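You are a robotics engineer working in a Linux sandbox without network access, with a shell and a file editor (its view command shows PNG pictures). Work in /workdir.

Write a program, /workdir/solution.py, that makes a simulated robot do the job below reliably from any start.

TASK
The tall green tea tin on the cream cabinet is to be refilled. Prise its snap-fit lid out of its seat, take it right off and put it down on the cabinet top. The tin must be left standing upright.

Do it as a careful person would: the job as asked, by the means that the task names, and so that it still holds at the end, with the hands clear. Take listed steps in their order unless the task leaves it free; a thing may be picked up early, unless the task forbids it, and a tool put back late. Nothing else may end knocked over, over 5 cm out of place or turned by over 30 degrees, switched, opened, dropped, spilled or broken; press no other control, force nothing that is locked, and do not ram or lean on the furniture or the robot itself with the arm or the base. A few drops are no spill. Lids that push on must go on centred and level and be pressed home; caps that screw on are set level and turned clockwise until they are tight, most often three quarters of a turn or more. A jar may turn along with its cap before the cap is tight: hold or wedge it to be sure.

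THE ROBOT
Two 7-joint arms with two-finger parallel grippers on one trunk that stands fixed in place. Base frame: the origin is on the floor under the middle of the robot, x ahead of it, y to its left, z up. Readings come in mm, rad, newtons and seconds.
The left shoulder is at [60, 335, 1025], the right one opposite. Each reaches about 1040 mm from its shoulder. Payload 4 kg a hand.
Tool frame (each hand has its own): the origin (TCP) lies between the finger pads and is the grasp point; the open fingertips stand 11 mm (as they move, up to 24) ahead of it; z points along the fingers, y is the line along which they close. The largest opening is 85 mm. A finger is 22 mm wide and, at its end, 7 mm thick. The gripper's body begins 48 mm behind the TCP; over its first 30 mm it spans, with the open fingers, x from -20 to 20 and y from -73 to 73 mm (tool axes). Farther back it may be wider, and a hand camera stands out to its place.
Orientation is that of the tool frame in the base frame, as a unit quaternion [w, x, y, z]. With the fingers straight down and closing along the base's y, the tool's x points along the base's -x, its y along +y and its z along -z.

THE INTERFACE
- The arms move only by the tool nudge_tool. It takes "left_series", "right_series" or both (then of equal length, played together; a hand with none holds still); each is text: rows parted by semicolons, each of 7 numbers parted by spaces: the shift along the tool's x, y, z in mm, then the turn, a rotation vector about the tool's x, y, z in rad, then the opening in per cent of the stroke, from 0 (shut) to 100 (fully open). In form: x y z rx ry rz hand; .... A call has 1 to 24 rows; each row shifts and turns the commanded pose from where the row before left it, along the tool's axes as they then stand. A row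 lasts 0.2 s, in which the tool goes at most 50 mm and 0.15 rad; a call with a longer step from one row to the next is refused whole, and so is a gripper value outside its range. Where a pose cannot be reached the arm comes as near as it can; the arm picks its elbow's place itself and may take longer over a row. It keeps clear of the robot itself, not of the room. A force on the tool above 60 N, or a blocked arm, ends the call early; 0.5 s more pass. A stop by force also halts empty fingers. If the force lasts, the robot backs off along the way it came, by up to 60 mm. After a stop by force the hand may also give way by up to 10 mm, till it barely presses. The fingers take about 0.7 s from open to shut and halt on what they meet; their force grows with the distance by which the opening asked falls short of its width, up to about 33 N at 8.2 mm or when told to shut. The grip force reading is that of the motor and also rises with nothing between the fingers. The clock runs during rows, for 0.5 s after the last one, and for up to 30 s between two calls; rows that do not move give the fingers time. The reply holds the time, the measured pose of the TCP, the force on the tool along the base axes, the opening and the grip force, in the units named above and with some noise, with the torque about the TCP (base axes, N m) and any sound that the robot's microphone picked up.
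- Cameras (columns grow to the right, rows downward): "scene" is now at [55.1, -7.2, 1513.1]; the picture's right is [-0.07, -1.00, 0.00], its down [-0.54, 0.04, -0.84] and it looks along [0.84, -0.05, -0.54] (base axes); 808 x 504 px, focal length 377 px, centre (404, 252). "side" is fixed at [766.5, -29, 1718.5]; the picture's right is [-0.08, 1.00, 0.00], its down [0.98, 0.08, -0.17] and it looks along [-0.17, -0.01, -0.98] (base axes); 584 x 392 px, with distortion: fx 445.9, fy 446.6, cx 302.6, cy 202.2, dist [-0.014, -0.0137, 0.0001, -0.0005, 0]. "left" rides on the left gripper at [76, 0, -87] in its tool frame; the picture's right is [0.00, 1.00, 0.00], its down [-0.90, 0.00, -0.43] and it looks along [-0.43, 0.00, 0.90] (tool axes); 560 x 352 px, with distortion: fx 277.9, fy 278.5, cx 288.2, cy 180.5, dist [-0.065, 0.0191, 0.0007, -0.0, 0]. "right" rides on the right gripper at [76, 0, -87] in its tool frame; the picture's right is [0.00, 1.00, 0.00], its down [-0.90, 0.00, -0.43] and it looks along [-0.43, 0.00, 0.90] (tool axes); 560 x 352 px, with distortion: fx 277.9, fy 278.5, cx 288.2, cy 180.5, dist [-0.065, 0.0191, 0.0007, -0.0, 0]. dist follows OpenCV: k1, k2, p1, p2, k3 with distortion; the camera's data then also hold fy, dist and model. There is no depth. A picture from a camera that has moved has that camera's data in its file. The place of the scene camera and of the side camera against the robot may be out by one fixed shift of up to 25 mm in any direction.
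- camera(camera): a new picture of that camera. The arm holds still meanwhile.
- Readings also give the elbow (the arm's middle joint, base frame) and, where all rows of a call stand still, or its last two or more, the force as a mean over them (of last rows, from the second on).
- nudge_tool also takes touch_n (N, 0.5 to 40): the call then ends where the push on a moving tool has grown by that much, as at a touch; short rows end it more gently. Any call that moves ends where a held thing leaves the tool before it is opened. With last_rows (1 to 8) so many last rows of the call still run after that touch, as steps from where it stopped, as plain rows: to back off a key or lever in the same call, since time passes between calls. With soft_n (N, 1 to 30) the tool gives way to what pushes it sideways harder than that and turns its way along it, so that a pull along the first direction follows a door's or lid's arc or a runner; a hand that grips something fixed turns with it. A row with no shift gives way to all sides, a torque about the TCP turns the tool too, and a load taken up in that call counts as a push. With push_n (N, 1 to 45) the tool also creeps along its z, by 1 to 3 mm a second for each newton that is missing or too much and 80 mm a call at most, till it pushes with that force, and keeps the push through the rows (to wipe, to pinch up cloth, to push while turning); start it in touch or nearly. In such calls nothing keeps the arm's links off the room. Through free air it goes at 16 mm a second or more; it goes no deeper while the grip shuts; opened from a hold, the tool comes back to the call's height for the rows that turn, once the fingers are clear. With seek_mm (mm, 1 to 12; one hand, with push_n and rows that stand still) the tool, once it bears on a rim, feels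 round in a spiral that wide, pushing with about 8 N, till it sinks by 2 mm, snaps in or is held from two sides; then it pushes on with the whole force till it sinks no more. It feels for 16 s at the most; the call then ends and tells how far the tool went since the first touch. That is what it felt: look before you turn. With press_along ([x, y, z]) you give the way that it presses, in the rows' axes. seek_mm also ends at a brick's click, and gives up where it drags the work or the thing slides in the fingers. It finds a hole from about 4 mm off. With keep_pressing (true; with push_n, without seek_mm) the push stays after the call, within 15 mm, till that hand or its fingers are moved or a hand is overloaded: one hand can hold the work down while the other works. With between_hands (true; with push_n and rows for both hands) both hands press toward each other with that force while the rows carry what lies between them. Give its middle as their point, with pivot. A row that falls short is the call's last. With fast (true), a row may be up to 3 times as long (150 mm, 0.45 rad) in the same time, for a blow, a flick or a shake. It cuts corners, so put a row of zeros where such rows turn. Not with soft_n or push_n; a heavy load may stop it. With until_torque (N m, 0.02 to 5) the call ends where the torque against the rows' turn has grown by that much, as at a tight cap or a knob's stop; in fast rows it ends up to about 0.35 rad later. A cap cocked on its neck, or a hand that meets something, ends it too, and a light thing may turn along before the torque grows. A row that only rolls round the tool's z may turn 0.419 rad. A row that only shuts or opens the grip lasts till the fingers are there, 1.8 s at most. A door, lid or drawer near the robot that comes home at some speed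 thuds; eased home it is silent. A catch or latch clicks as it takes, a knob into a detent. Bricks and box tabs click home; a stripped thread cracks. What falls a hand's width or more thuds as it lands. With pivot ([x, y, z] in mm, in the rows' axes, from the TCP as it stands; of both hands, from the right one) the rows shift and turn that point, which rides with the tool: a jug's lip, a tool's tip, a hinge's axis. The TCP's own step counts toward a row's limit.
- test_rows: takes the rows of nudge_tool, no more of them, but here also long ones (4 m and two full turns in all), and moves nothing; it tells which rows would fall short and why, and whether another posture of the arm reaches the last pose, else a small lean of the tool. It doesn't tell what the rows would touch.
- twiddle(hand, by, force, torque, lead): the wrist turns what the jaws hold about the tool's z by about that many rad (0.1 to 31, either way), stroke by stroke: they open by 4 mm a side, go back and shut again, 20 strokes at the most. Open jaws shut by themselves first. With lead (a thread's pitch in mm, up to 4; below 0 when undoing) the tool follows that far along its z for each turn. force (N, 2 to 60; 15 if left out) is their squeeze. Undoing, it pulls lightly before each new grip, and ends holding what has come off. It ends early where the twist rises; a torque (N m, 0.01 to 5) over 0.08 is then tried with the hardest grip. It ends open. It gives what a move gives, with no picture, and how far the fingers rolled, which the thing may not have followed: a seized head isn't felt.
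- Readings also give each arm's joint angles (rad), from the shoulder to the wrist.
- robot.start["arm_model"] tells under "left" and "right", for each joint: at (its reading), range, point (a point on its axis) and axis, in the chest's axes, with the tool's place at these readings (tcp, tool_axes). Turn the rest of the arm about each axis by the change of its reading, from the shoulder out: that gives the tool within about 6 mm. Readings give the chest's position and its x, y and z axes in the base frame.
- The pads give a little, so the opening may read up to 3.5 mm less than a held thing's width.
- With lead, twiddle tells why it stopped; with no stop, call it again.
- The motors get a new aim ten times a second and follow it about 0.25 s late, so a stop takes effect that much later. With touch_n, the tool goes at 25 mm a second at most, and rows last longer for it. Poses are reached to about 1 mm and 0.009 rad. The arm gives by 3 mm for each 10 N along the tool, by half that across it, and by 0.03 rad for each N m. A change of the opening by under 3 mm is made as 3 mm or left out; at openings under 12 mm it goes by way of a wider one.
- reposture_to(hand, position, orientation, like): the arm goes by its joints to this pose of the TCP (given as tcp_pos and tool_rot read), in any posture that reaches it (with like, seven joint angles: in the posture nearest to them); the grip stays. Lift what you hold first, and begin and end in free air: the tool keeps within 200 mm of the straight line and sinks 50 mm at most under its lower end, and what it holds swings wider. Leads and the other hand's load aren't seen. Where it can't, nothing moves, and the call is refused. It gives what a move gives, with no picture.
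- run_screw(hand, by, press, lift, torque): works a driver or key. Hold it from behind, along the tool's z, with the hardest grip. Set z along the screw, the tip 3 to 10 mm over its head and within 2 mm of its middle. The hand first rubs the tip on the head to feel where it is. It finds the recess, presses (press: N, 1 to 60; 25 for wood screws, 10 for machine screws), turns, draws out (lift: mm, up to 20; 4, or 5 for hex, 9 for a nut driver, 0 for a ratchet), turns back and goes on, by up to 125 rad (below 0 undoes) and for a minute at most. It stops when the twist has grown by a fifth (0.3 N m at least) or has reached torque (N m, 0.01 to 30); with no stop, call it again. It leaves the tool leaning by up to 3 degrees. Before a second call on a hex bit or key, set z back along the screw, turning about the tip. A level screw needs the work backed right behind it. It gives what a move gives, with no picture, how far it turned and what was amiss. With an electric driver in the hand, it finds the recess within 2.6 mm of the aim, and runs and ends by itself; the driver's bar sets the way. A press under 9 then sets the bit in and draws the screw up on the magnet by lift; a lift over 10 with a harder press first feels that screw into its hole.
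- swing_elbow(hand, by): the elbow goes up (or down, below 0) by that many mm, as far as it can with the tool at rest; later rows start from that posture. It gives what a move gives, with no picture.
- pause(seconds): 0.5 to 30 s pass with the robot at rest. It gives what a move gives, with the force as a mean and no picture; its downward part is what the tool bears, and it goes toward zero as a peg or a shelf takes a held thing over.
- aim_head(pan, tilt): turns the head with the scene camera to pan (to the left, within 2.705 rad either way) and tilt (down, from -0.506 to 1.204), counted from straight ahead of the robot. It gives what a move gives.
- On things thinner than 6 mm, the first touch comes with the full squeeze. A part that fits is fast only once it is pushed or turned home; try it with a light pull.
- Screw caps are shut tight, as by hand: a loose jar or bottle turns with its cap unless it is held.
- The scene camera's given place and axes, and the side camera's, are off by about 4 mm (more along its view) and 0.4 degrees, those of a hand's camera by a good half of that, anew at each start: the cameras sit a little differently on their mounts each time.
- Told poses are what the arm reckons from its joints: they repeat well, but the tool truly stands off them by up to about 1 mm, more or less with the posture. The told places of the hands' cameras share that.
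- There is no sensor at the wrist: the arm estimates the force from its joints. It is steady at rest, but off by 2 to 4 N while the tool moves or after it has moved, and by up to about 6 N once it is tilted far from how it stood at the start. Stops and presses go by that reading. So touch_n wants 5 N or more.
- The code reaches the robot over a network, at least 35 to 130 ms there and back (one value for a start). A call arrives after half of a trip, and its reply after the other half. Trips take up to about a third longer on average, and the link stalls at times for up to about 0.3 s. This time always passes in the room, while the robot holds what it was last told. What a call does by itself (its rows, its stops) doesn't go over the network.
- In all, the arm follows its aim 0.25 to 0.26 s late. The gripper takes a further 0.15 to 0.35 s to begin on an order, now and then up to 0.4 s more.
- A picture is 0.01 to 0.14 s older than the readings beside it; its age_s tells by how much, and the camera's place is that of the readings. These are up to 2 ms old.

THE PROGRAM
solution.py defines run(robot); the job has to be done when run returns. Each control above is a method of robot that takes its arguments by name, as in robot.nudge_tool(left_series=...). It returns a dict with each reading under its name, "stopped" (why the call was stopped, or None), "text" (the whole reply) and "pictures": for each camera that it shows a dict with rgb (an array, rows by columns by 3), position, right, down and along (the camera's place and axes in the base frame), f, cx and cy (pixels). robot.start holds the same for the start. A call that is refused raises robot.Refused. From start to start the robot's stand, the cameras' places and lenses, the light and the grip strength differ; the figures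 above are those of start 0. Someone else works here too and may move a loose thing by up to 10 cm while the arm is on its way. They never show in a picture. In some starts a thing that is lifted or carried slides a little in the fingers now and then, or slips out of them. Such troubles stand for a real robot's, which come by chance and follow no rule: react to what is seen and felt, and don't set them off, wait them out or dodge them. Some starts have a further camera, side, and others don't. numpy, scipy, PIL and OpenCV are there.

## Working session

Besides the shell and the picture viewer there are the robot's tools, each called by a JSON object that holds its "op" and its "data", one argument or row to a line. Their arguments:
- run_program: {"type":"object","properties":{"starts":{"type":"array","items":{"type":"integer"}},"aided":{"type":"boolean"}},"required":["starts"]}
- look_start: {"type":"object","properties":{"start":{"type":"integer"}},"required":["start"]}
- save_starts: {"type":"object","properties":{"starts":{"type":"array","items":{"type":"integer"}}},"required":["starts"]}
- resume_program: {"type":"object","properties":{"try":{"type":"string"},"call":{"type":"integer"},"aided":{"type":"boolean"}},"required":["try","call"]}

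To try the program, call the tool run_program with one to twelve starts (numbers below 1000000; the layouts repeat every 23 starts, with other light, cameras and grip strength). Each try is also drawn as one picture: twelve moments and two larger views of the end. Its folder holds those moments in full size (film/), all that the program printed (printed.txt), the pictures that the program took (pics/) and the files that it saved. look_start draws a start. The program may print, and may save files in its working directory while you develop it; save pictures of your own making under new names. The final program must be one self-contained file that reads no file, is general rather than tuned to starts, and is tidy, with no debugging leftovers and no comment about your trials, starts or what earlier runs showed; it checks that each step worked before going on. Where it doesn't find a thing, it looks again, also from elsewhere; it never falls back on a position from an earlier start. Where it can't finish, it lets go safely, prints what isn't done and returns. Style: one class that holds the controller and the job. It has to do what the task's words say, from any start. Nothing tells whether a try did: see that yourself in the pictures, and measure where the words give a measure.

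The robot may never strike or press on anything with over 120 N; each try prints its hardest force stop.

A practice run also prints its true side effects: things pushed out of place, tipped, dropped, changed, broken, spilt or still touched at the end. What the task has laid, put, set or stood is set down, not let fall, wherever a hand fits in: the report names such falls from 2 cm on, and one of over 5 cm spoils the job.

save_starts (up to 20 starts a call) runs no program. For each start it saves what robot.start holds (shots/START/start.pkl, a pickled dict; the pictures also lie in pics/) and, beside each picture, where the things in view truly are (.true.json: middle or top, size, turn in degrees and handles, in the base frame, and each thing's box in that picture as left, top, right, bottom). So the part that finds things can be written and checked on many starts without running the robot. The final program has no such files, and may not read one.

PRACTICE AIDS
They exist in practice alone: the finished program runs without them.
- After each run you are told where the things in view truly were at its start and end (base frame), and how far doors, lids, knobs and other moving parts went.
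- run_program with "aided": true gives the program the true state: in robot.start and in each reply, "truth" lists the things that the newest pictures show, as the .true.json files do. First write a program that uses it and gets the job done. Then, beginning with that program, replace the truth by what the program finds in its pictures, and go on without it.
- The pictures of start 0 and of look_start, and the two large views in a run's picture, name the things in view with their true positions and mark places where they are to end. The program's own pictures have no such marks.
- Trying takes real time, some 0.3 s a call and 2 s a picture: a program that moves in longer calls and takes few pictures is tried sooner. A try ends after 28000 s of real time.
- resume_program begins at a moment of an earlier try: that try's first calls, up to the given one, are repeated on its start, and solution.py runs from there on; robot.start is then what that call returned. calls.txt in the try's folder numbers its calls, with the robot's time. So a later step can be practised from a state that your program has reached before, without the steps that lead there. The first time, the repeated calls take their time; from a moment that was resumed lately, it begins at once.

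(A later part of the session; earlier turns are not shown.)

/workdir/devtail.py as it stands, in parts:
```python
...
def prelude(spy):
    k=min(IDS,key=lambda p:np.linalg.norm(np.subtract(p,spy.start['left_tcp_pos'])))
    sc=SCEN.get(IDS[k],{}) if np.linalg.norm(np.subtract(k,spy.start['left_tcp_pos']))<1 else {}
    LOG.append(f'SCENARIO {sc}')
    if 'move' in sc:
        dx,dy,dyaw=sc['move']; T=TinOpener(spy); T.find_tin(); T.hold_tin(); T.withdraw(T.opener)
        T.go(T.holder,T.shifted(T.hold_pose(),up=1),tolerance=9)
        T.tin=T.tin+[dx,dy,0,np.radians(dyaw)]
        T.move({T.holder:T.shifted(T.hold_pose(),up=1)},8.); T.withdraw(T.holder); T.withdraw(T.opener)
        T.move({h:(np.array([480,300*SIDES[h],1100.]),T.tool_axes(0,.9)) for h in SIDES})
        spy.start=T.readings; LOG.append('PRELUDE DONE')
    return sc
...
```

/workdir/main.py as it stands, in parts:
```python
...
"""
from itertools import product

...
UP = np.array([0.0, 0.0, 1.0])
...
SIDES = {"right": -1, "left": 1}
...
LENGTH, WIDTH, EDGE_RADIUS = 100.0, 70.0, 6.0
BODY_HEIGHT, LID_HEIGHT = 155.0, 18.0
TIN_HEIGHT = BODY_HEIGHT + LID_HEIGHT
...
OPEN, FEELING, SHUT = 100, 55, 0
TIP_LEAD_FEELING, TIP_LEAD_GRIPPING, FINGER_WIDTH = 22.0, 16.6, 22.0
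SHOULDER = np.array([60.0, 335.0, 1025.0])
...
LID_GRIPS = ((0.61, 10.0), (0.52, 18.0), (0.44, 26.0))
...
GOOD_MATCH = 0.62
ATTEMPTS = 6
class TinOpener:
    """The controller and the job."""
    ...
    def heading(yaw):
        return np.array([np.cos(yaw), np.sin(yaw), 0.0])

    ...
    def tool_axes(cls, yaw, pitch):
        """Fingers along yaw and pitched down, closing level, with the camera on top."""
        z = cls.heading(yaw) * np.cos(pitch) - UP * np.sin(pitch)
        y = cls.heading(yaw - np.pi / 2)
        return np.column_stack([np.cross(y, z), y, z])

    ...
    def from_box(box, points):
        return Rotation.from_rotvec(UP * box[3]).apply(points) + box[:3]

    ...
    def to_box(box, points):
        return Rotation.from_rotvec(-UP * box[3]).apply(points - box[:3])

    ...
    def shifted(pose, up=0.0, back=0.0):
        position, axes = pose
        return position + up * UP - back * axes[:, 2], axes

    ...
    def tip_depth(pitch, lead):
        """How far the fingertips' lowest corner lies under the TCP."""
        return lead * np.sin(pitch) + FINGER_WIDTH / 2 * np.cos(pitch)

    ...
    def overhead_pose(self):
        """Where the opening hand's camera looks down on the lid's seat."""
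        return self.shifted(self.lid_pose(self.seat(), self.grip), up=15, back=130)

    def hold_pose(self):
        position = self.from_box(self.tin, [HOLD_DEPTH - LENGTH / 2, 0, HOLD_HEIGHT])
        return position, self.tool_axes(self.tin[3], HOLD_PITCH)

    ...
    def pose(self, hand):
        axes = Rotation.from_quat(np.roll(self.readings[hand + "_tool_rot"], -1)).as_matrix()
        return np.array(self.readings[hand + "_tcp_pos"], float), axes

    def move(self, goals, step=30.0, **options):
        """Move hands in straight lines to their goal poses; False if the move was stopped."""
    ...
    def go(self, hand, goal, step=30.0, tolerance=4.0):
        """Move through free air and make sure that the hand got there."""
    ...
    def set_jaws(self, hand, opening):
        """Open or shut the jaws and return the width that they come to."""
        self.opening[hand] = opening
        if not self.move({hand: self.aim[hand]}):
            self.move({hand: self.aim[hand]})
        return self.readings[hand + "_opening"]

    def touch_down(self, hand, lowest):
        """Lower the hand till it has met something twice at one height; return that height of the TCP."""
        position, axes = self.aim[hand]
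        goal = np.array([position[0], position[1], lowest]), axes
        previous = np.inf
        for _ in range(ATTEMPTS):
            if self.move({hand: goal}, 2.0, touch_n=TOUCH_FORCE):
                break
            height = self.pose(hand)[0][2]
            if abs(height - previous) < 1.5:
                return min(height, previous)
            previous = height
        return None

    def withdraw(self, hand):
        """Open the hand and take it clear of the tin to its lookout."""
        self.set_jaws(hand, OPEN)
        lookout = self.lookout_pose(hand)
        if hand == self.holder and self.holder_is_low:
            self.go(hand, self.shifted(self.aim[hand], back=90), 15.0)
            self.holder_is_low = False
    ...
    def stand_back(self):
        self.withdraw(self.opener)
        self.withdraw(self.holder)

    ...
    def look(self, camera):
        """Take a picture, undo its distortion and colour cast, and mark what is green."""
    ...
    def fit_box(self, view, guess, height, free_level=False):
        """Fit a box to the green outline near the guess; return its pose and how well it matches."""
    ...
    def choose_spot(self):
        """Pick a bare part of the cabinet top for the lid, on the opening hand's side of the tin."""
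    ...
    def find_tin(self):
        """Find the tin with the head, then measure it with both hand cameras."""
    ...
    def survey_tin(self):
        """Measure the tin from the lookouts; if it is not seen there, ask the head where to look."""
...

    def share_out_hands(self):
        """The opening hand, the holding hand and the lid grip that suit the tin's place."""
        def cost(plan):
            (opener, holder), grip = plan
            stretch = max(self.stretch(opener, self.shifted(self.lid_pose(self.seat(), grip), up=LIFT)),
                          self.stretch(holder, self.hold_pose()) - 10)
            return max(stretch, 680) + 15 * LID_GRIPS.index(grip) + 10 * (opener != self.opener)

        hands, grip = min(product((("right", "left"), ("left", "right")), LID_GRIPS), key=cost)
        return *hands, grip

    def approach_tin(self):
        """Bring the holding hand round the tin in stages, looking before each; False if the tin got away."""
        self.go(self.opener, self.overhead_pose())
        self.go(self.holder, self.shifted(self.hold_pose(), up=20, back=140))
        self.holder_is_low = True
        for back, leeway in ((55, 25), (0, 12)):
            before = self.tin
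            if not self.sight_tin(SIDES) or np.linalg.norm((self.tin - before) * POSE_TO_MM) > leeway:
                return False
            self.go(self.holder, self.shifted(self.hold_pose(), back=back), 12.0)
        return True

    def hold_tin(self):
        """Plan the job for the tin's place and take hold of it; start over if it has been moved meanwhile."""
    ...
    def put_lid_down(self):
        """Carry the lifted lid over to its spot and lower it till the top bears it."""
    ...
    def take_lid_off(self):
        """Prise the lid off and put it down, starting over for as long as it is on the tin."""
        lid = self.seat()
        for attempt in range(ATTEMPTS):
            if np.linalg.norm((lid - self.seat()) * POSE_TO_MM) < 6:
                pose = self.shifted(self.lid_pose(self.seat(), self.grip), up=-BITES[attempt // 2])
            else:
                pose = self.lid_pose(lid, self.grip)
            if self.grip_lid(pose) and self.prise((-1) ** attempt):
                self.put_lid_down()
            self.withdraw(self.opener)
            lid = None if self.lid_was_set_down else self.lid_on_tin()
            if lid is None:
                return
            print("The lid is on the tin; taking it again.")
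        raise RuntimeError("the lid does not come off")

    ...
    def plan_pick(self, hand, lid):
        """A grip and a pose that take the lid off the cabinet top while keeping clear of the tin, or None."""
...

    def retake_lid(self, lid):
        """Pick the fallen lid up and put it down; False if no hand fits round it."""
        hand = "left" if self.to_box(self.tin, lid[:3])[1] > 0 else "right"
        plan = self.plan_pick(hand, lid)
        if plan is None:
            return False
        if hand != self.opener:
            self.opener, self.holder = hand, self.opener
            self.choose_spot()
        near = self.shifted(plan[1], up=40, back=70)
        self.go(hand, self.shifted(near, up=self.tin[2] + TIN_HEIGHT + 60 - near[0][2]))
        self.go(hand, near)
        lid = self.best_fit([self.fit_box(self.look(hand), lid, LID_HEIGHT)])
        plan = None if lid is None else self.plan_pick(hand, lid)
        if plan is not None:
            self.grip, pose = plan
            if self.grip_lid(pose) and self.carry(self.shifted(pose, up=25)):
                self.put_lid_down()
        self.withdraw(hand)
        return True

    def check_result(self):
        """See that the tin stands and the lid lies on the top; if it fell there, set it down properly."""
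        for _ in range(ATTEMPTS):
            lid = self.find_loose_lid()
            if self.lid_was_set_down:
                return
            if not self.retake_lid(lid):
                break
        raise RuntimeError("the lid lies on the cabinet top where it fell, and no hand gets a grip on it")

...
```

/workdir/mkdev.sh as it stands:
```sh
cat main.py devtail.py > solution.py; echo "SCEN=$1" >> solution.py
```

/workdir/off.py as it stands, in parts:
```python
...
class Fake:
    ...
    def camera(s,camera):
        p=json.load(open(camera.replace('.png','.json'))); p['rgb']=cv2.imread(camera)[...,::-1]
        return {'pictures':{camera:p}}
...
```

```bash
cd /workdir && grep -v " cam " runs/019_start1/log.txt | cut -c1-230; echo; grep -v " cam " runs/019_start21/log.txt | cut -c1-230 | head -40
```

```text
SCENARIO {'stale': (1, [60, 60, 0, 0])}
2 repos 12.4 R[638.9,-209.8,1064.5] F[1,-3,-1] M0.12 o85.2/0 q[-0.7,0.5,-1.3,2.0,1.8,0.5,-1.5] tin[890,-50,832]y0t0 lid[890,-50,919]y0t0  
3 repos 25.0 L[638.4,130.3,1064.3] F[-1,2,-2] M-0.09 o85.2/0 q[-0.5,0.6,-1.3,1.9,1.8,0.7,-1.6] tin[890,-50,832]y0t0 lid[890,-50,919]y0t0  
   SIGHT True [889.7,-47.0,757.3] y0.5 m0.99 n8 | tin[890,-50,832]y0t0 lid[890,-50,919]y0t0
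   SHARE_OUT_HANDS ('right', 'left', (0.44, 26.0)) m0.00 spot None | tin[890,-50,832]y0t0 lid[890,-50,919]y0t0
   CHOOSE_SPOT None m0.00 spot [936.4,-182.1,757.3,0.0] | tin[890,-50,832]y0t0 lid[890,-50,919]y0t0
7 nudge 27.9 R[806.2,11.7,1001.6] F[0,-1,-3] M0.21 o85.2/0 q[0.2,1.0,-0.9,1.3,2.1,1.1,-1.8] tin[890,-50,832]y0t0 lid[890,-50,919]y0t0  
8 nudge 29.5 L[704.7,76.0,968.2] F[-0,0,-1] M-0.06 o85.2/0 q[-0.1,1.0,-1.0,1.9,2.4,1.2,-2.1] tin[890,-50,832]y0t0 lid[890,-50,919]y0t0  
9 nudge 30.2 L[704.4,76.4,968.0] F[-1,1,-1] M-0.06 o85.2/0 q[-0.1,1.0,-1.0,1.9,2.4,1.2,-2.1] tin[890,-50,832]y0t0 lid[890,-50,919]y0t0  
10 nudge 31.0 L[704.5,76.4,968.2] F[-0,1,-1] M-0.07 o85.2/0 q[-0.1,1.0,-1.0,1.9,2.4,1.2,-2.1] tin[890,-50,832]y0t0 lid[890,-50,919]y0t0  
11 nudge 31.8 R[805.7,11.6,1001.8] F[1,-2,-3] M0.2 o85.2/0 q[0.2,1.0,-0.9,1.3,2.1,1.1,-1.8] tin[890,-50,832]y0t0 lid[890,-50,919]y0t0  
12 nudge 32.5 R[805.7,11.6,1001.8] F[1,-2,-3] M0.21 o85.2/0 q[0.2,1.0,-0.9,1.3,2.1,1.1,-1.8] tin[890,-50,832]y0t0 lid[890,-50,919]y0t0  
13 nudge 34.7 R[719.7,-156.9,1040.6] F[0,-2,-3] M-0.01 o85.2/0 q[-0.4,0.7,-1.2,1.8,1.8,0.6,-1.5] tin[890,-50,832]y0t0 lid[890,-50,919]y0t0  
14 nudge 35.4 L[704.3,76.9,968.4] F[1,0,-2] M0.05 o85.2/0 q[-0.1,1.0,-1.0,1.9,2.4,1.2,-2.1] tin[890,-50,832]y0t0 lid[890,-50,919]y0t0  
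15 nudge 36.2 L[703.9,76.9,989.8] F[-1,1,-1] M-0.03 o85.2/0 q[-0.1,0.9,-1.0,1.9,2.4,1.1,-2.1] tin[890,-50,832]y0t0 lid[890,-50,919]y0t0  
16 nudge 37.7 L[719.3,183.5,1040.8] F[-1,-3,-2] M0.25 o85.2/0 q[-0.4,0.6,-1.0,1.8,1.8,0.5,-1.5] tin[890,-50,832]y0t0 lid[890,-50,919]y0t0  

SCENARIO {'move': (0, 100, -25)}
2 repos 12.8 R[646.4,-157.4,1053.3] F[-2,0,-2] M0.1 o85.2/0 q[-0.5,0.6,-1.3,2.0,1.9,0.7,-1.6] tin[890,0,832]y0t0 lid[890,0,919]y0t0  
3 repos 25.0 L[646.9,183.5,1053.3] F[-1,0,-2] M-0.15 o85.2/0 q[-0.6,0.6,-1.3,2.0,1.8,0.6,-1.6] tin[890,0,832]y0t0 lid[890,0,919]y0t0  
7 nudge 27.3 R[772.8,0.1,1018.2] F[-2,1,-1] M-0.04 o85.2/0 q[0.2,1.0,-1.0,1.3,1.8,1.1,-1.5] tin[890,0,832]y0t0 lid[890,0,919]y0t0  
8 nudge 30.0 L[723.1,-1.2,847.4] F[0,-0,-2] M-0.31 o85.2/0 q[0.3,1.4,-0.8,1.6,2.7,1.6,-2.3] tin[890,0,832]y0t0 lid[890,0,919]y0t0  
11 nudge 32.5 L[806.6,0.2,816.0] F[-1,-1,-2] M-0.19 o85.2/0 q[0.3,1.5,-0.7,1.3,2.8,1.4,-2.3] tin[890,0,832]y0t0 lid[890,0,919]y0t0  
14 nudge 34.5 L[862.8,0.8,809.1] F[-1,0,-2] M-0.22 o85.2/0 q[0.3,1.5,-0.7,1.1,2.8,1.2,-2.3] tin[890,0,832]y0t0 lid[890,0,919]y0t0  
15 nudge 36.3 L[862.6,0.5,809.4] F[-1,0,-3] M-0.18 o70.0/38 q[0.3,1.5,-0.7,1.1,2.8,1.2,-2.3] tin[890,1,833]y0t0 lid[890,1,919]y0t0  
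17 nudge 37.1 R[772.8,-0.5,1018.2] F[-2,2,-1] M-0.08 o85.2/0 q[0.2,0.9,-1.0,1.3,1.8,1.1,-1.5] tin[890,1,833]y0t0 lid[890,1,919]y0t0  
18 nudge 37.9 R[772.8,-0.5,1018.2] F[-2,2,-1] M-0.09 o85.2/0 q[0.2,0.9,-1.0,1.3,1.8,1.1,-1.5] tin[890,1,833]y0t0 lid[890,1,919]y0t0  
19 nudge 40.0 R[660.6,-169.5,1036.5] F[-1,0,-3] M0.1 o85.2/0 q[-0.5,0.6,-1.2,2.0,1.9,0.6,-1.6] tin[890,1,833]y0t0 lid[890,1,919]y0t0  
20 nudge 40.9 L[864.9,1.3,810.0] F[-1,-0,-3] M-0.19 o70.0/38 q[0.3,1.5,-0.7,1.1,2.8,1.2,-2.3] tin[893,2,833]y0t0 lid[893,2,920]y0t0  
21 nudge 43.6 L[865.4,71.8,809.6] F[-1,-2,-2] M-0.2 o70.0/39 q[0.3,1.3,-0.0,1.4,3.1,1.0,-3.1] tin[892,66,833]y-15t0 lid[893,66,919]y-15t0  
22 nudge 45.1 L[865.5,72.1,810.1] F[-0,-1,-2] M-0.19 o85.2/0 q[0.3,1.3,-0.0,1.4,3.1,1.0,-3.1] tin[892,66,832]y-15t0 lid[892,66,919]y-15t0  
23 nudge 47.1 L[778.9,94.5,821.1] F[1,-1,-2] M-0.22 o85.2/0 q[0.3,1.2,-0.1,1.7,3.1,1.3,-3.1] tin[892,66,832]y-15t0 lid[892,66,919]y-15t0  
24 nudge 47.9 L[778.8,96.7,820.3] F[0,-1,-3] M-0.24 o85.2/0 q[0.3,1.2,-0.1,1.7,3.1,1.3,-3.1] tin[892,66,832]y-15t0 lid[892,66,919]y-15t0  
25 nudge 48.6 L[778.9,97.8,820.6] F[-0,-2,-3] M-0.26 o85.2/0 q[0.3,1.2,-0.1,1.7,3.1,1.3,-3.1] tin[892,66,832]y-15t0 lid[892,66,919]y-15t0  
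Traceback (most recent call last):
  File "solution.py", line 688, in run
    spy=Spy(robot); Dev2.sc=prelude(spy); Dev2(spy).run()
                            ~~~~~~~^^^^^
  File "solution.py", line 670, in prelude
    T.move({T.holder:T.shifted(T.hold_pose(),up=1)},8.); T.withdraw(T.holder); T.withdraw(T.opener)
                                                         ~~~~~~~~~~^^^^^^^^^^
  File "solution.py", line 188, in withdraw
    self.go(hand, self.shifted(self.aim[hand], back=90), 15.0)
    ~~~~~~~^^^^^^^^^^^^^^^^^^^^^^^^^^^^^^^^^^^^^^^^^^^^^^^^^^^
  File "solution.py", line 160, in go
    raise RuntimeError(f"the {hand} hand cannot reach its place")
RuntimeError: the left hand cannot reach its place
```

```bash
cd /workdir && python3 - <<'E'
s=open('main.py').read()
def rep(a,b):
    global s
    assert s.count(a)==1,(a,s.count(a)); s=s.replace(a,b)
rep('''        self.go(self.opener, self.overhead_pose())
        self.go(self.holder, self.shifted(self.hold_pose(), up=20, back=140))
        self.holder_is_low = True
''','''        self.holder_is_low = True
        self.go(self.holder, self.shifted(self.hold_pose(), up=20, back=140))
        self.go(self.opener, self.overhead_pose())
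''')
rep('''    def share_out_hands(self):
        """The opening hand, the holding hand and the lid grip that suit the tin's place."""''',
'''    def share_out_hands(self, openers):
        """The opening hand, the holding hand and the lid grip that suit the tin's place."""''')
rep('''        hands, grip = min(product((("right", "left"), ("left", "right")), LID_GRIPS), key=cost)
''','''        pairs = [pair for pair in permutations(SIDES) if pair[0] in openers]
        hands, grip = min(product(pairs, LID_GRIPS), key=cost)
''')
rep("from itertools import product","from itertools import permutations, product")
rep('''        for _ in range(ATTEMPTS):
            self.opener, self.holder, self.grip = self.share_out_hands()
            self.choose_spot()
            if self.approach_tin() and abs(self.set_jaws(self.holder, SHUT) - WIDTH) < 5:
                seen, match = self.fit_box(self.look(self.opener), self.tin, TIN_HEIGHT)
                if match > GOOD_MATCH:
                    self.tin = seen
                # The jaws have centred the tin, so they tell its middle plane better than a camera.
                self.tin[:3] = self.from_box(self.tin, self.to_box(self.tin, self.pose(self.holder)[0]) * [0, 1, 0])
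                return
            print("The tin is not where it was; looking again.")
            self.stand_back()
            self.survey_tin()
        raise RuntimeError("the tin could not be held")
''','''        openers = SIDES
        for _ in range(ATTEMPTS):
            self.opener, self.holder, self.grip = self.share_out_hands(openers)
            try:
                self.choose_spot()
                if self.approach_tin() and abs(self.set_jaws(self.holder, SHUT) - WIDTH) < 5:
                    break
                print("The tin is not where it was; looking again.")
            except RuntimeError as problem:
                print(f"Changing hands, as {problem}.")
                openers = [self.holder]
            self.stand_back()
            self.survey_tin()
        else:
            raise RuntimeError("the tin could not be held")
        seen, match = self.fit_box(self.look(self.opener), self.tin, TIN_HEIGHT)
        if match > GOOD_MATCH:
            self.tin = seen
        # The jaws have centred the tin, so they tell its middle plane better than a camera.
        self.tin[:3] = self.from_box(self.tin, self.to_box(self.tin, self.pose(self.holder)[0]) * [0, 1, 0])
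''')
rep('''            self.go(hand, self.shifted(self.aim[hand], back=90), 15.0)
            self.holder_is_low = False
        else:
            self.go(hand, self.shifted(self.aim[hand], up=max(0.0, lookout[0][2] - 50 - self.aim[hand][0][2])))
        self.go(hand, lookout)
''','''            clear = self.shifted(self.aim[hand], back=90)
            self.holder_is_low = False
        else:
            clear = self.shifted(self.aim[hand], up=max(0.0, lookout[0][2] - 50 - self.aim[hand][0][2]))
        self.go(hand, clear, 20.0, tolerance=20.0)
        self.go(hand, lookout, tolerance=20.0)
''')
open('main.py','w').write(s)
d=open('devtail.py').read()
d=d.replace("dx,dy,dyaw=sc['move']; T=TinOpener(spy); T.find_tin(); T.hold_tin(); T.withdraw(T.opener)",
"dx,dy,dyaw=sc['move']; T=TinOpener(spy); T.find_tin()\n        if sc.get('by')=='right': T.share_out_hands=lambda o:('left','right',LID_GRIPS[1])\n        T.hold_tin(); T.withdraw(T.opener)")
open('devtail.py','w').write(d)
E
sh mkdev.sh "{21:dict(move=(0,100,-20),by='right'),1:dict(stale=(1,[60,60,0,0])),2:dict(move=(0,100,0)),3:dict(move=(0,-100,20)),4:dict(move=(-60,-70,0)),5:dict(move=(0,-100,0))}"
```

```text
(no output)
```

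{"op": "run_program", "data": {
  "starts": [21,1,2,3,4,5],
  "aided": true
}}

```text
start 21: the program ran to its end; ended at 120 s after 76 calls; force stops 0; side effects: none; picture: runs/020_start21/film.png
truly, at the start (base frame, mm): green tea tin middle [890.0, 0.0, 832.0], turned 0.0 degrees
truly, at the end (base frame, mm): green tea tin middle [890.0, 79.0, 832.0], turned -16.0 degrees; cream cabinet top drawer key middle [821.0, -98.0, 684.0], turned to -0.0 degrees (shut 0.0, open 90.0); green tea tin lid middle [949.0, 249.0, 764.0], turned -16.0 degrees
truly, parts that move: cream cabinet top drawer key turns from 0 (shut) to 90 (open) degrees: -0 at the start, -0 to -0 on the way, -0 at the end; cream cabinet top drawer slides from 0 (shut) to 285 (open) mm: 0 at the start, 0 to 0 on the way, 0 at the end; seal embosser ram slides from -1 (shut) to 31 (open) mm: -1 at the start, -1 to -1 on the way, -1 at the end
Done: the tin stands open and its lid lies on the cabinet top.

start 1: the program ran to its end; ended at 142 s after 93 calls; force stops 0; side effects: none; picture: runs/020_start1/film.png
truly, at the start (base frame, mm): green tea tin middle [890.0, -50.0, 832.0], turned 0.0 degrees
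truly, at the end (base frame, mm): green tea tin middle [891.0, -51.0, 832.0], turned 0.0 degrees; green tea tin lid middle [932.0, -226.0, 764.0], turned 1.0 degrees; cream cabinet top drawer key middle [821.0, -148.0, 684.0], turned to -0.0 degrees (shut 0.0, open 90.0)
truly, parts that move: cream cabinet top drawer key turns from 0 (shut) to 90 (open) degrees: -0 at the start, -0 to -0 on the way, -0 at the end; cream cabinet top drawer slides from 0 (shut) to 285 (open) mm: 0 at the start, 0 to 0 on the way, 0 at the end; seal embosser ram slides from -1 (shut) to 31 (open) mm: -1 at the start, -1 to -1 on the way, -1 at the end; seal embosser lever turns from 0 (shut) to 70 (open) degrees: 0 at the start, 0 to 0 on the way, 0 at the end; badge press ram slides from -1 (shut) to 31 (open) mm: -1 at the start, -1 to -1 on the way, -1 at the end; badge press lever turns from 0 (shut) to 70 (open) degrees: 0 at the start, 0 to 0 on the way, 0 at the end; cream cabinet middle drawer slides from 0 (shut) to 285 (open) mm: 0 at the start, 0 to 0 on the way, 0 at the end
The tin is not where it was; looking again.
The lid slipped out of the fingers.
The lid is on the tin; taking it again.
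The lid slipped out of the fingers.
Done: the tin stands open and its lid lies on the cabinet top.

start 2: the program ran to its end; ended at 120 s after 74 calls; force stops 0; side effects: none; picture: runs/020_start2/film.png
truly, at the start (base frame, mm): green tea tin middle [890.0, 0.0, 832.0], turned 0.0 degrees
truly, at the end (base frame, mm): green tea tin middle [893.0, 103.0, 832.0], turned 0.0 degrees; green tea tin lid middle [936.0, 284.0, 764.0], turned 0.0 degrees; cream cabinet top drawer key middle [821.0, -98.0, 684.0], turned to -0.0 degrees (shut 0.0, open 90.0)
truly, parts that move: cream cabinet top drawer key turns from 0 (shut) to 90 (open) degrees: -0 at the start, -0 to -0 on the way, -0 at the end; cream cabinet top drawer slides from 0 (shut) to 285 (open) mm: 0 at the start, 0 to 0 on the way, 0 at the end; seal embosser ram slides from -1 (shut) to 31 (open) mm: -1 at the start, -1 to -1 on the way, -1 at the end
Done: the tin stands open and its lid lies on the cabinet top.

start 3: the program ran to its end; ended at 152 s after 94 calls; force stops 0; side effects: none; picture: runs/020_start3/film.png
truly, at the start (base frame, mm): green tea tin middle [840.0, 0.0, 832.0], turned 0.0 degrees
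truly, at the end (base frame, mm): green tea tin middle [843.0, -99.0, 832.0], turned 19.0 degrees; green tea tin lid middle [892.0, -270.0, 764.0], turned 21.0 degrees; cream cabinet top drawer key middle [771.0, -98.0, 684.0], turned to -0.0 degrees (shut 0.0, open 90.0)
truly, parts that move: cream cabinet top drawer key turns from 0 (shut) to 90 (open) degrees: -0 at the start, -0 to -0 on the way, -0 at the end; cream cabinet top drawer slides from 0 (shut) to 285 (open) mm: 0 at the start, 0 to 0 on the way, 0 at the end; seal embosser ram slides from -1 (shut) to 31 (open) mm: -1 at the start, -1 to -1 on the way, -1 at the end; seal embosser lever turns from 0 (shut) to 70 (open) degrees: 0 at the start, 0 to 0 on the way, 0 at the end; badge press ram slides from -1 (shut) to 31 (open) mm: -1 at the start, -1 to -1 on the way, -1 at the end; cream cabinet middle drawer slides from 0 (shut) to 285 (open) mm: 0 at the start, 0 to 0 on the way, 0 at the end; badge press lever turns from 0 (shut) to 70 (open) degrees: 0 at the start, 0 to 0 on the way, 0 at the end
The lid slipped out of the fingers.
Done: the tin stands open and its lid lies on the cabinet top.

start 4: the program ran to its end; ended at 121 s after 74 calls; force stops 0; side effects: none; picture: runs/020_start4/film.png
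truly, at the start (base frame, mm): green tea tin middle [890.0, -50.0, 832.0], turned 0.0 degrees
truly, at the end (base frame, mm): green tea tin middle [834.0, -117.0, 832.0], turned 0.0 degrees; green tea tin lid middle [928.0, -297.0, 764.0], turned 0.0 degrees; cream cabinet top drawer key middle [821.0, -148.0, 684.0], turned to -0.0 degrees (shut 0.0, open 90.0)
truly, parts that move: cream cabinet top drawer key turns from 0 (shut) to 90 (open) degrees: -0 at the start, -0 to -0 on the way, -0 at the end; cream cabinet top drawer slides from 0 (shut) to 285 (open) mm: 0 at the start, 0 to 0 on the way, 0 at the end; seal embosser ram slides from -1 (shut) to 31 (open) mm: -1 at the start, -1 to -1 on the way, -1 at the end; seal embosser lever turns from 0 (shut) to 70 (open) degrees: 0 at the start, 0 to 0 on the way, 0 at the end; badge press ram slides from -1 (shut) to 31 (open) mm: -1 at the start, -1 to -1 on the way, -1 at the end; badge press lever turns from 0 (shut) to 70 (open) degrees: 0 at the start, 0 to 0 on the way, 0 at the end
Done: the tin stands open and its lid lies on the cabinet top.

start 5: the program ran to its end; ended at 124 s after 74 calls; force stops 0; side effects: none; picture: runs/020_start5/film.png
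truly, at the start (base frame, mm): green tea tin middle [890.0, 0.0, 832.0], turned 0.0 degrees
truly, at the end (base frame, mm): green tea tin middle [892.0, -101.0, 832.0], turned 1.0 degrees; green tea tin lid middle [929.0, -281.0, 764.0], turned 1.0 degrees; cream cabinet top drawer key middle [821.0, -98.0, 684.0], turned to -0.0 degrees (shut 0.0, open 90.0)
truly, parts that move: cream cabinet top drawer key turns from 0 (shut) to 90 (open) degrees: -0 at the start, -0 to -0 on the way, -0 at the end; cream cabinet top drawer slides from 0 (shut) to 285 (open) mm: 0 at the start, 0 to 0 on the way, 0 at the end; seal embosser ram slides from -1 (shut) to 31 (open) mm: -1 at the start, -1 to -1 on the way, -1 at the end; seal embosser lever turns from 0 (shut) to 70 (open) degrees: 0 at the start, 0 to 0 on the way, 0 at the end; badge press ram slides from -1 (shut) to 31 (open) mm: -1 at the start, -1 to -1 on the way, -1 at the end; cream cabinet middle drawer slides from 0 (shut) to 285 (open) mm: 0 at the start, 0 to 0 on the way, 0 at the end; badge press lever turns from 0 (shut) to 70 (open) degrees: 0 at the start, 0 to 0 on the way, 0 at the end
Done: the tin stands open and its lid lies on the cabinet top.
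```

```bash
cd /workdir && sh mkdev.sh "{6:dict(drop=(0,0,0,0)),7:dict(drop=(0,-15,0,15)),8:dict(drop=(0,-45,0,0)),9:dict(drop=(0,-80,0,0)),11:dict(drop=(0,110,0,0)),13:dict(drop=(0,-30,0,0))}"
```

```text
(no output)
```

{"op": "run_program", "data": {
  "starts": [6,7,8,9,11,13],
  "aided": true
}}

```text
start 6: the program ran to its end; ended at 112 s after 66 calls; force stops 0; side effects: none; picture: runs/021_start6/film.png
truly, at the start (base frame, mm): green tea tin middle [840.0, 0.0, 832.0], turned 0.0 degrees
truly, at the end (base frame, mm): green tea tin middle [841.0, 0.0, 832.0], turned 0.0 degrees; green tea tin lid middle [879.0, -178.0, 764.0], turned 1.0 degrees; cream cabinet top drawer key middle [771.0, -98.0, 684.0], turned to -0.0 degrees (shut 0.0, open 90.0)
truly, parts that move: cream cabinet top drawer key turns from 0 (shut) to 90 (open) degrees: -0 at the start, -0 to -0 on the way, -0 at the end; cream cabinet top drawer slides from 0 (shut) to 285 (open) mm: 0 at the start, 0 to 0 on the way, 0 at the end; seal embosser ram slides from -1 (shut) to 31 (open) mm: -1 at the start, -1 to -1 on the way, -1 at the end; seal embosser lever turns from 0 (shut) to 70 (open) degrees: 0 at the start, 0 to 0 on the way, 0 at the end; badge press ram slides from -1 (shut) to 31 (open) mm: -1 at the start, -1 to -1 on the way, -1 at the end; badge press lever turns from 0 (shut) to 70 (open) degrees: 0 at the start, 0 to 0 on the way, 0 at the end; cream cabinet middle drawer slides from 0 (shut) to 285 (open) mm: 0 at the start, 0 to 0 on the way, 0 at the end
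The lid slipped out of the fingers.
The lid is on the tin; taking it again.
Done: the tin stands open and its lid lies on the cabinet top.

start 7: the program ran to its end; ended at 110 s after 65 calls; force stops 0; side effects: none; picture: runs/021_start7/film.png
truly, at the start (base frame, mm): green tea tin middle [890.0, -50.0, 832.0], turned 0.0 degrees
truly, at the end (base frame, mm): green tea tin middle [891.0, -50.0, 832.0], turned 0.0 degrees; green tea tin lid middle [925.0, -229.0, 764.0], turned 1.0 degrees; cream cabinet top drawer key middle [821.0, -148.0, 684.0], turned to -0.0 degrees (shut 0.0, open 90.0)
truly, parts that move: cream cabinet top drawer key turns from 0 (shut) to 90 (open) degrees: -0 at the start, -0 to -0 on the way, -0 at the end; cream cabinet top drawer slides from 0 (shut) to 285 (open) mm: 0 at the start, 0 to 0 on the way, 0 at the end; seal embosser ram slides from -1 (shut) to 31 (open) mm: -1 at the start, -1 to -1 on the way, -1 at the end; seal embosser lever turns from 0 (shut) to 70 (open) degrees: 0 at the start, 0 to 0 on the way, 0 at the end; badge press ram slides from -1 (shut) to 31 (open) mm: -1 at the start, -1 to -1 on the way, -1 at the end; cream cabinet middle drawer slides from 0 (shut) to 285 (open) mm: 0 at the start, 0 to 0 on the way, 0 at the end
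The lid slipped out of the fingers.
The lid is on the tin; taking it again.
Done: the tin stands open and its lid lies on the cabinet top.

start 8: the program ran to its end; ended at 107 s after 68 calls; force stops 0; side effects: none; picture: runs/021_start8/film.png
truly, at the start (base frame, mm): green tea tin middle [890.0, 0.0, 832.0], turned 0.0 degrees
truly, at the end (base frame, mm): green tea tin middle [891.0, 0.0, 832.0], turned 0.0 degrees; green tea tin lid middle [929.0, -178.0, 764.0], turned 1.0 degrees; cream cabinet top drawer key middle [821.0, -98.0, 684.0], turned to -0.0 degrees (shut 0.0, open 90.0)
truly, parts that move: cream cabinet top drawer key turns from 0 (shut) to 90 (open) degrees: -0 at the start, -0 to -0 on the way, -0 at the end; cream cabinet top drawer slides from 0 (shut) to 285 (open) mm: 0 at the start, 0 to 0 on the way, 0 at the end; seal embosser ram slides from -1 (shut) to 31 (open) mm: -1 at the start, -1 to -1 on the way, -1 at the end; seal embosser lever turns from 0 (shut) to 70 (open) degrees: 0 at the start, 0 to 0 on the way, 0 at the end; badge press ram slides from -1 (shut) to 31 (open) mm: -1 at the start, -1 to -1 on the way, -1 at the end; cream cabinet middle drawer slides from 0 (shut) to 285 (open) mm: 0 at the start, 0 to 0 on the way, 0 at the end; badge press lever turns from 0 (shut) to 70 (open) degrees: 0 at the start, 0 to 0 on the way, 0 at the end
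The lid slipped out of the fingers.
Done: the tin stands open and its lid lies on the cabinet top.

start 9: the program ran to its end; ended at 84 s after 55 calls; force stops 0; side effects: none; picture: runs/021_start9/film.png
truly, at the start (base frame, mm): green tea tin middle [890.0, -50.0, 832.0], turned 0.0 degrees
truly, at the end (base frame, mm): green tea tin middle [891.0, -49.0, 832.0], turned 0.0 degrees; green tea tin lid middle [891.0, -129.0, 764.0], turned 6.0 degrees; cream cabinet top drawer key middle [821.0, -148.0, 684.0], turned to -0.0 degrees (shut 0.0, open 90.0)
truly, parts that move: cream cabinet top drawer key turns from 0 (shut) to 90 (open) degrees: -0 at the start, -0 to -0 on the way, -0 at the end; cream cabinet top drawer slides from 0 (shut) to 285 (open) mm: 0 at the start, 0 to 0 on the way, 0 at the end; seal embosser ram slides from -1 (shut) to 31 (open) mm: -1 at the start, -1 to -1 on the way, -1 at the end; seal embosser lever turns from 0 (shut) to 70 (open) degrees: 0 at the start, 0 to 0 on the way, 0 at the end
The lid slipped out of the fingers.
Stopped: the lid lies on the cabinet top where it fell, and no hand gets a grip on it. Not done: make sure of lid and tin.

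start 11: the program ran to its end; ended at 112 s after 70 calls; force stops 0; side effects: none; picture: runs/021_start11/film.png
truly, at the start (base frame, mm): green tea tin middle [890.0, -50.0, 832.0], turned 0.0 degrees
truly, at the end (base frame, mm): green tea tin middle [891.0, -52.0, 832.0], turned 0.0 degrees; cream cabinet top drawer key middle [821.0, -148.0, 684.0], turned to -0.0 degrees (shut 0.0, open 90.0); green tea tin lid middle [999.0, 128.0, 764.0], turned 0.0 degrees
truly, parts that move: cream cabinet top drawer key turns from 0 (shut) to 90 (open) degrees: -0 at the start, -0 to -0 on the way, -0 at the end; cream cabinet top drawer slides from 0 (shut) to 285 (open) mm: 0 at the start, 0 to 0 on the way, 0 at the end; seal embosser ram slides from -1 (shut) to 31 (open) mm: -1 at the start, -1 to -1 on the way, -1 at the end; seal embosser lever turns from 0 (shut) to 70 (open) degrees: 0 at the start, 0 to 0 on the way, 0 at the end
The lid slipped out of the fingers.
Done: the tin stands open and its lid lies on the cabinet top.

start 13: the program ran to its end; ended at 112 s after 66 calls; force stops 0; side effects: none; picture: runs/021_start13/film.png
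truly, at the start (base frame, mm): green tea tin middle [890.0, 0.0, 832.0], turned 0.0 degrees
truly, at the end (base frame, mm): green tea tin middle [891.0, -2.0, 832.0], turned 0.0 degrees; green tea tin lid middle [930.0, -178.0, 764.0], turned 1.0 degrees; cream cabinet top drawer key middle [821.0, -98.0, 684.0], turned to -0.0 degrees (shut 0.0, open 90.0)
truly, parts that move: cream cabinet top drawer key turns from 0 (shut) to 90 (open) degrees: -0 at the start, -0 to -0 on the way, -0 at the end; cream cabinet top drawer slides from 0 (shut) to 285 (open) mm: 0 at the start, 0 to 0 on the way, 0 at the end; seal embosser ram slides from -1 (shut) to 31 (open) mm: -1 at the start, -1 to -1 on the way, -1 at the end; seal embosser lever turns from 0 (shut) to 70 (open) degrees: 0 at the start, 0 to 0 on the way, 0 at the end; badge press ram slides from -1 (shut) to 31 (open) mm: -1 at the start, -1 to -1 on the way, -1 at the end; badge press lever turns from 0 (shut) to 70 (open) degrees: 0 at the start, 0 to 0 on the way, 0 at the end; cream cabinet middle drawer slides from 0 (shut) to 285 (open) mm: 0 at the start, 0 to 0 on the way, 0 at the end
The lid slipped out of the fingers.
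The lid is on the tin; taking it again.
Done: the tin stands open and its lid lies on the cabinet top.
```

```bash
cd /workdir && for d in runs/01[6-9]_* runs/02[0-1]_*; do if grep -q "slipped" $d/printed.txt 2>/dev/null; then echo "== $d $(head -1 $d/log.txt)"; grep -E "left the|LID_ON_TIN|FIND_LOOSE" $d/log.txt | sed 's/ q\[[^]]*\]//; s/ spot [^|]*|//' | cut -c1-190; fi; done
```

```text
== runs/016_start0 1 cam scene
31 nudge 59.7 R[853.9,-133.2,954.6] F[3,0,-4] M0.11 o0.0/26 tin[842,3,832]y1t0 lid[858,-123,764]y25t0 thud row 6 (right hand): the held thing left the tool; the commanded 
   LID_ON_TIN [821.0,-7.5,909.9] y1.0 m0.55 tin[842,3,833]y1t0 lid[858,-123,764]y25t0
   LID_ON_TIN [821.5,-7.4,909.9] y1.2 m0.54 tin[842,3,833]y1t0 lid[858,-123,764]y25t0
   LID_ON_TIN None m0.46 tin[842,3,833]y1t0 lid[858,-123,764]y25t0
   FIND_LOOSE_LID [858.7,-120.5,754.9] y25.6 m0.86 tin[842,3,832]y1t0 lid[858,-123,764]y25t0
   FIND_LOOSE_LID [890.2,-265.4,754.9] y0.3 m0.74 tin[842,3,832]y1t0 lid[890,-267,764]y1t0
== runs/017_start0 1 cam scene
32 nudge 61.2 R[894.0,-178.9,955.9] F[2,0,-4] M0.09 o19.2/1 tin[841,1,833]y0t0 lid[891,-147,764]y0t0 thud row 8 (right hand): the held thing left the tool; the commanded 
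   LID_ON_TIN None m0.78 tin[841,1,833]y0t0 lid[891,-147,764]y0t0
   FIND_LOOSE_LID [889.1,-144.4,754.8] y0.2 m0.95 tin[841,1,832]y0t0 lid[891,-147,764]y0t0
   FIND_LOOSE_LID [902.3,-176.5,754.8] y0.4 m0.95 tin[841,1,832]y0t0 lid[905,-178,764]y1t0
== runs/017_start15 1 cam scene
32 nudge 58.7 R[940.5,-181.3,799.8] F[1,0,1] M-0.11 o0.0/23 tin[891,0,833]y0t0 lid[953,-179,764]y0t0  row 7 (right hand): the held thing left the tool; the commanded 
   LID_ON_TIN None m0.65 tin[891,0,833]y0t0 lid[953,-179,764]y0t0
   FIND_LOOSE_LID [946.5,-179.8,755.4] y0.2 m0.97 tin[891,0,832]y0t0 lid[953,-179,764]y0t0
   FIND_LOOSE_LID [948.9,-179.7,755.4] y0.5 m0.97 tin[891,0,832]y0t0 lid[955,-179,764]y0t0
== runs/019_start20 SCENARIO {'move': (70, -70, -20)}
59 nudge 117.7 L[931.7,132.7,818.8] F[-4,-2,-0] M0.14 o0.0/35 tin[963,-71,833]y-21t0 lid[954,125,764]y-19t0 thud row 7 (left hand): the held thing left the tool; the commanded p
   LID_ON_TIN None m0.51 tin[963,-71,833]y-21t0 lid[954,125,764]y-19t0
   FIND_LOOSE_LID [950.9,124.3,754.6] y-19.2 m0.99 tin[963,-71,832]y-21t0 lid[954,125,764]y-19t0
   FIND_LOOSE_LID [947.5,125.6,754.6] y-20.0 m0.99 tin[963,-71,832]y-21t0 lid[951,126,764]y-20t0
== runs/020_start1 SCENARIO {'stale': (1, [60, 60, 0, 0])}
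43 nudge 70.4 L[863.4,-49.0,812.8] F[-0,0,-1] M-0.1 o70.0/37 R[881.8,-50.3,954.2] F[1,-2,-3] M0.22 o0.0/16 tin[890,-50,833]y0t0 lid[891,-50,921]y1t0  row 2 (right hand): the held thing left 
   LID_ON_TIN [893.5,-52.1,909.9] y1.1 m0.99 tin[890,-50,833]y0t0 lid[890,-50,920]y1t0
58 nudge 96.1 R[922.9,-226.4,853.6] F[0,-2,-1] M0.2 o0.0/21 tin[891,-51,833]y0t0 lid[933,-225,764]y1t0 thud row 5 (right hand): the held thing left the tool; the commanded 
   LID_ON_TIN None m0.50 tin[891,-51,833]y0t0 lid[933,-225,764]y1t0
   FIND_LOOSE_LID [932.1,-225.0,754.9] y1.2 m0.98 tin[891,-51,832]y0t0 lid[933,-225,764]y1t0
   FIND_LOOSE_LID [931.6,-226.5,754.9] y1.3 m0.95 tin[891,-51,832]y0t0 lid[932,-226,764]y1t0
== runs/020_start3 SCENARIO {'move': (0, -100, 20)}
59 nudge 104.3 R[880.5,-274.5,799.2] F[3,3,0] M-0.17 o48.3/2 tin[843,-99,833]y19t0 lid[892,-269,764]y20t0  row 7 (right hand): the held thing left the tool; the commanded 
   LID_ON_TIN None m0.78 tin[843,-99,833]y19t0 lid[892,-269,764]y20t0
   FIND_LOOSE_LID [888.9,-273.1,755.1] y19.1 m0.98 tin[843,-99,832]y19t0 lid[892,-269,764]y20t0
   FIND_LOOSE_LID [890.3,-274.0,755.1] y19.8 m0.99 tin[843,-99,832]y19t0 lid[892,-270,764]y21t0
== runs/021_start11 SCENARIO {'drop': (0, 110, 0, 0)}
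   LID_ON_TIN None m0.86 tin[891,-52,833]y0t0 lid[863,92,764]y33t0
   FIND_LOOSE_LID [865.7,88.7,754.9] y32.1 m0.99 tin[891,-52,832]y0t0 lid[863,92,764]y33t0
   FIND_LOOSE_LID [996.6,130.1,754.9] y0.0 m0.99 tin[891,-52,832]y0t0 lid[999,128,764]y0t0
== runs/021_start13 SCENARIO {'drop': (0, -30, 0, 0)}
   LID_ON_TIN [890.1,-34.8,909.7] y0.4 m0.86 tin[891,-1,833]y0t0 lid[890,-30,919]y1t0
   FIND_LOOSE_LID [928.6,-182.3,754.7] y0.9 m0.98 tin[891,-2,832]y0t0 lid[930,-178,764]y1t0
== runs/021_start6 SCENARIO {'drop': (0, 0, 0, 0)}
   LID_ON_TIN [837.1,1.0,910.3] y-2.0 m0.99 tin[841,2,833]y0t0 lid[841,2,921]y-2t0
   FIND_LOOSE_LID [872.9,-180.5,755.3] y0.4 m1.00 tin[841,0,832]y0t0 lid[879,-178,764]y1t0
== runs/021_start7 SCENARIO {'drop': (0, -15, 0, 15)}
   LID_ON_TIN [891.9,-62.4,909.2] y15.8 m0.91 tin[891,-50,833]y0t0 lid[890,-62,919]y15t0
   FIND_LOOSE_LID [922.8,-227.1,754.2] y0.7 m0.99 tin[891,-50,832]y0t0 lid[925,-229,764]y1t0
== runs/021_start8 SCENARIO {'drop': (0, -45, 0, 0)}
   LID_ON_TIN None m0.46 tin[891,0,833]y0t0 lid[913,-147,764]y16t180
   FIND_LOOSE_LID [909.4,-145.1,755.0] y15.9 m0.98 tin[891,0,832]y0t0 lid[913,-147,764]y16t180
   FIND_LOOSE_LID [924.0,-176.3,755.0] y-0.5 m0.98 tin[891,0,832]y0t0 lid[929,-178,764]y1t180
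== runs/021_start9 SCENARIO {'drop': (0, -80, 0, 0)}
   LID_ON_TIN None m0.51 tin[891,-49,833]y0t0 lid[891,-129,764]y6t0
   FIND_LOOSE_LID [888.0,-131.6,755.6] y5.5 m0.99 tin[891,-49,832]y0t0 lid[891,-129,764]y6t0
```

View /workdir/runs/021_start9/film.png

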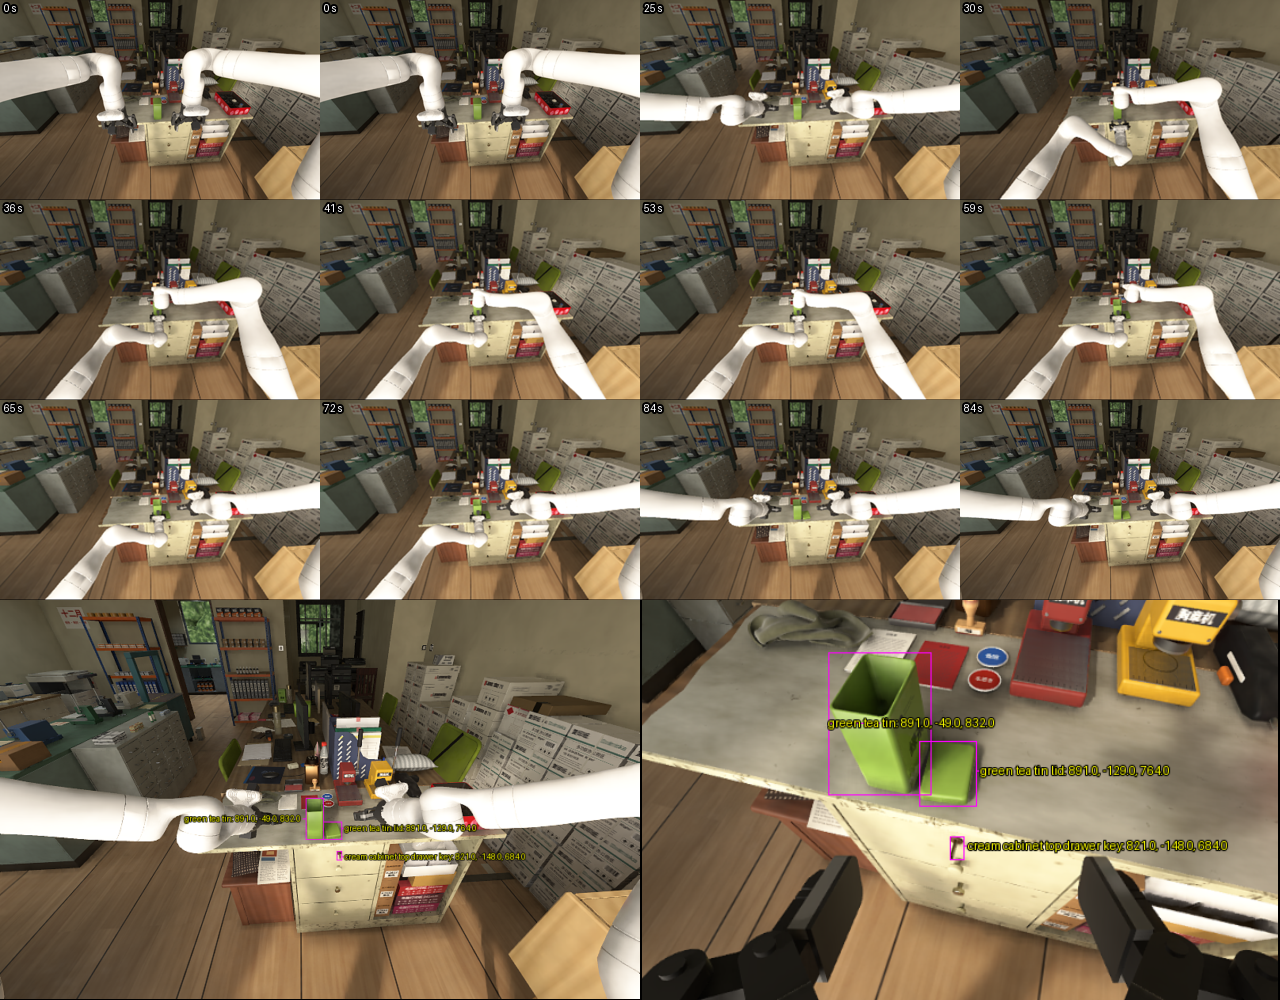

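```bash
cd /workdir && python3 - <<'E'
s=open('main.py').read()
def rep(a,b):
    global s
    assert s.count(a)==1,(a,s.count(a)); s=s.replace(a,b)
rep('''    def retake_lid(self, lid):
        """Pick the fallen lid up and put it down; False if no hand fits round it."""
        hand = "left" if self.to_box(self.tin, lid[:3])[1] > 0 else "right"
        plan = self.plan_pick(hand, lid)
        if plan is None:
            return False
        if hand != self.opener:
''','''    def slide_lid(self, hand, lid, distance):
        """Press the shut fingers on the lid and draw it away from the tin's side."""
        pitch, outward = LID_GRIPS[0][0], self.heading(self.tin[3] + SIDES[hand] * np.pi / 2)
        axes = self.tool_axes(self.tin[3] - 0.45 * SIDES[hand], pitch)
        tips = lid[:3] + 8 * outward + UP * (LID_HEIGHT + self.tip_depth(pitch, 0.0))
        on_lid = self.shifted((tips, axes), back=TIP_LEAD_SHUT)
        self.opening[hand] = SHUT
        self.go(hand, self.shifted(on_lid, up=TIN_HEIGHT + 40))
        self.go(hand, self.shifted(on_lid, up=15), 20.0)
        touch = self.touch_down(hand, on_lid[0][2] - LID_HEIGHT)
        if touch is not None:
            self.move({hand: (np.append(on_lid[0][:2], touch - 1.5) + distance * outward, axes)}, 5.0)
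        self.go(hand, self.shifted(self.aim[hand], up=TIN_HEIGHT + 40))

    def retake_lid(self, hand, lid, plan):
        """Pick the fallen lid up, after a closer look, and put it down."""
        if hand != self.opener:
''')
rep('''                self.put_lid_down()
        self.withdraw(hand)
        return True
''','''                self.put_lid_down()
''')
rep('''            if not self.retake_lid(lid):
                break
''','''            aside = self.to_box(self.tin, lid[:3])[1]
            hand = "left" if aside > 0 else "right"
            plan = self.plan_pick(hand, lid)
            if plan is not None:
                self.retake_lid(hand, lid, plan)
            elif WIDTH - 5 < abs(aside) < 2 * WIDTH:
                self.slide_lid(hand, lid, 2 * WIDTH + 15 - abs(aside))
            else:
                break
            self.withdraw(hand)
''')
rep("TIP_LEAD_FEELING, TIP_LEAD_GRIPPING, FINGER_WIDTH = 22.0, 16.6, 22.0","TIP_LEAD_GRIPPING, TIP_LEAD_FEELING, TIP_LEAD_SHUT = 16.6, 22.0, 24.0\nFINGER_WIDTH = 22.0")
open('main.py','w').write(s)
E
sh mkdev.sh "{9:dict(drop=(0,-80,0,0)),6:dict(drop=(20,-78,0,0)),7:dict(drop=(10,85,0,0)),8:dict(drop=(15,-60,0,0)),11:dict(drop=(20,-95,0,-15)),13:dict(drop=(10,-70,0,0))}"
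```

```text
(no output)
```

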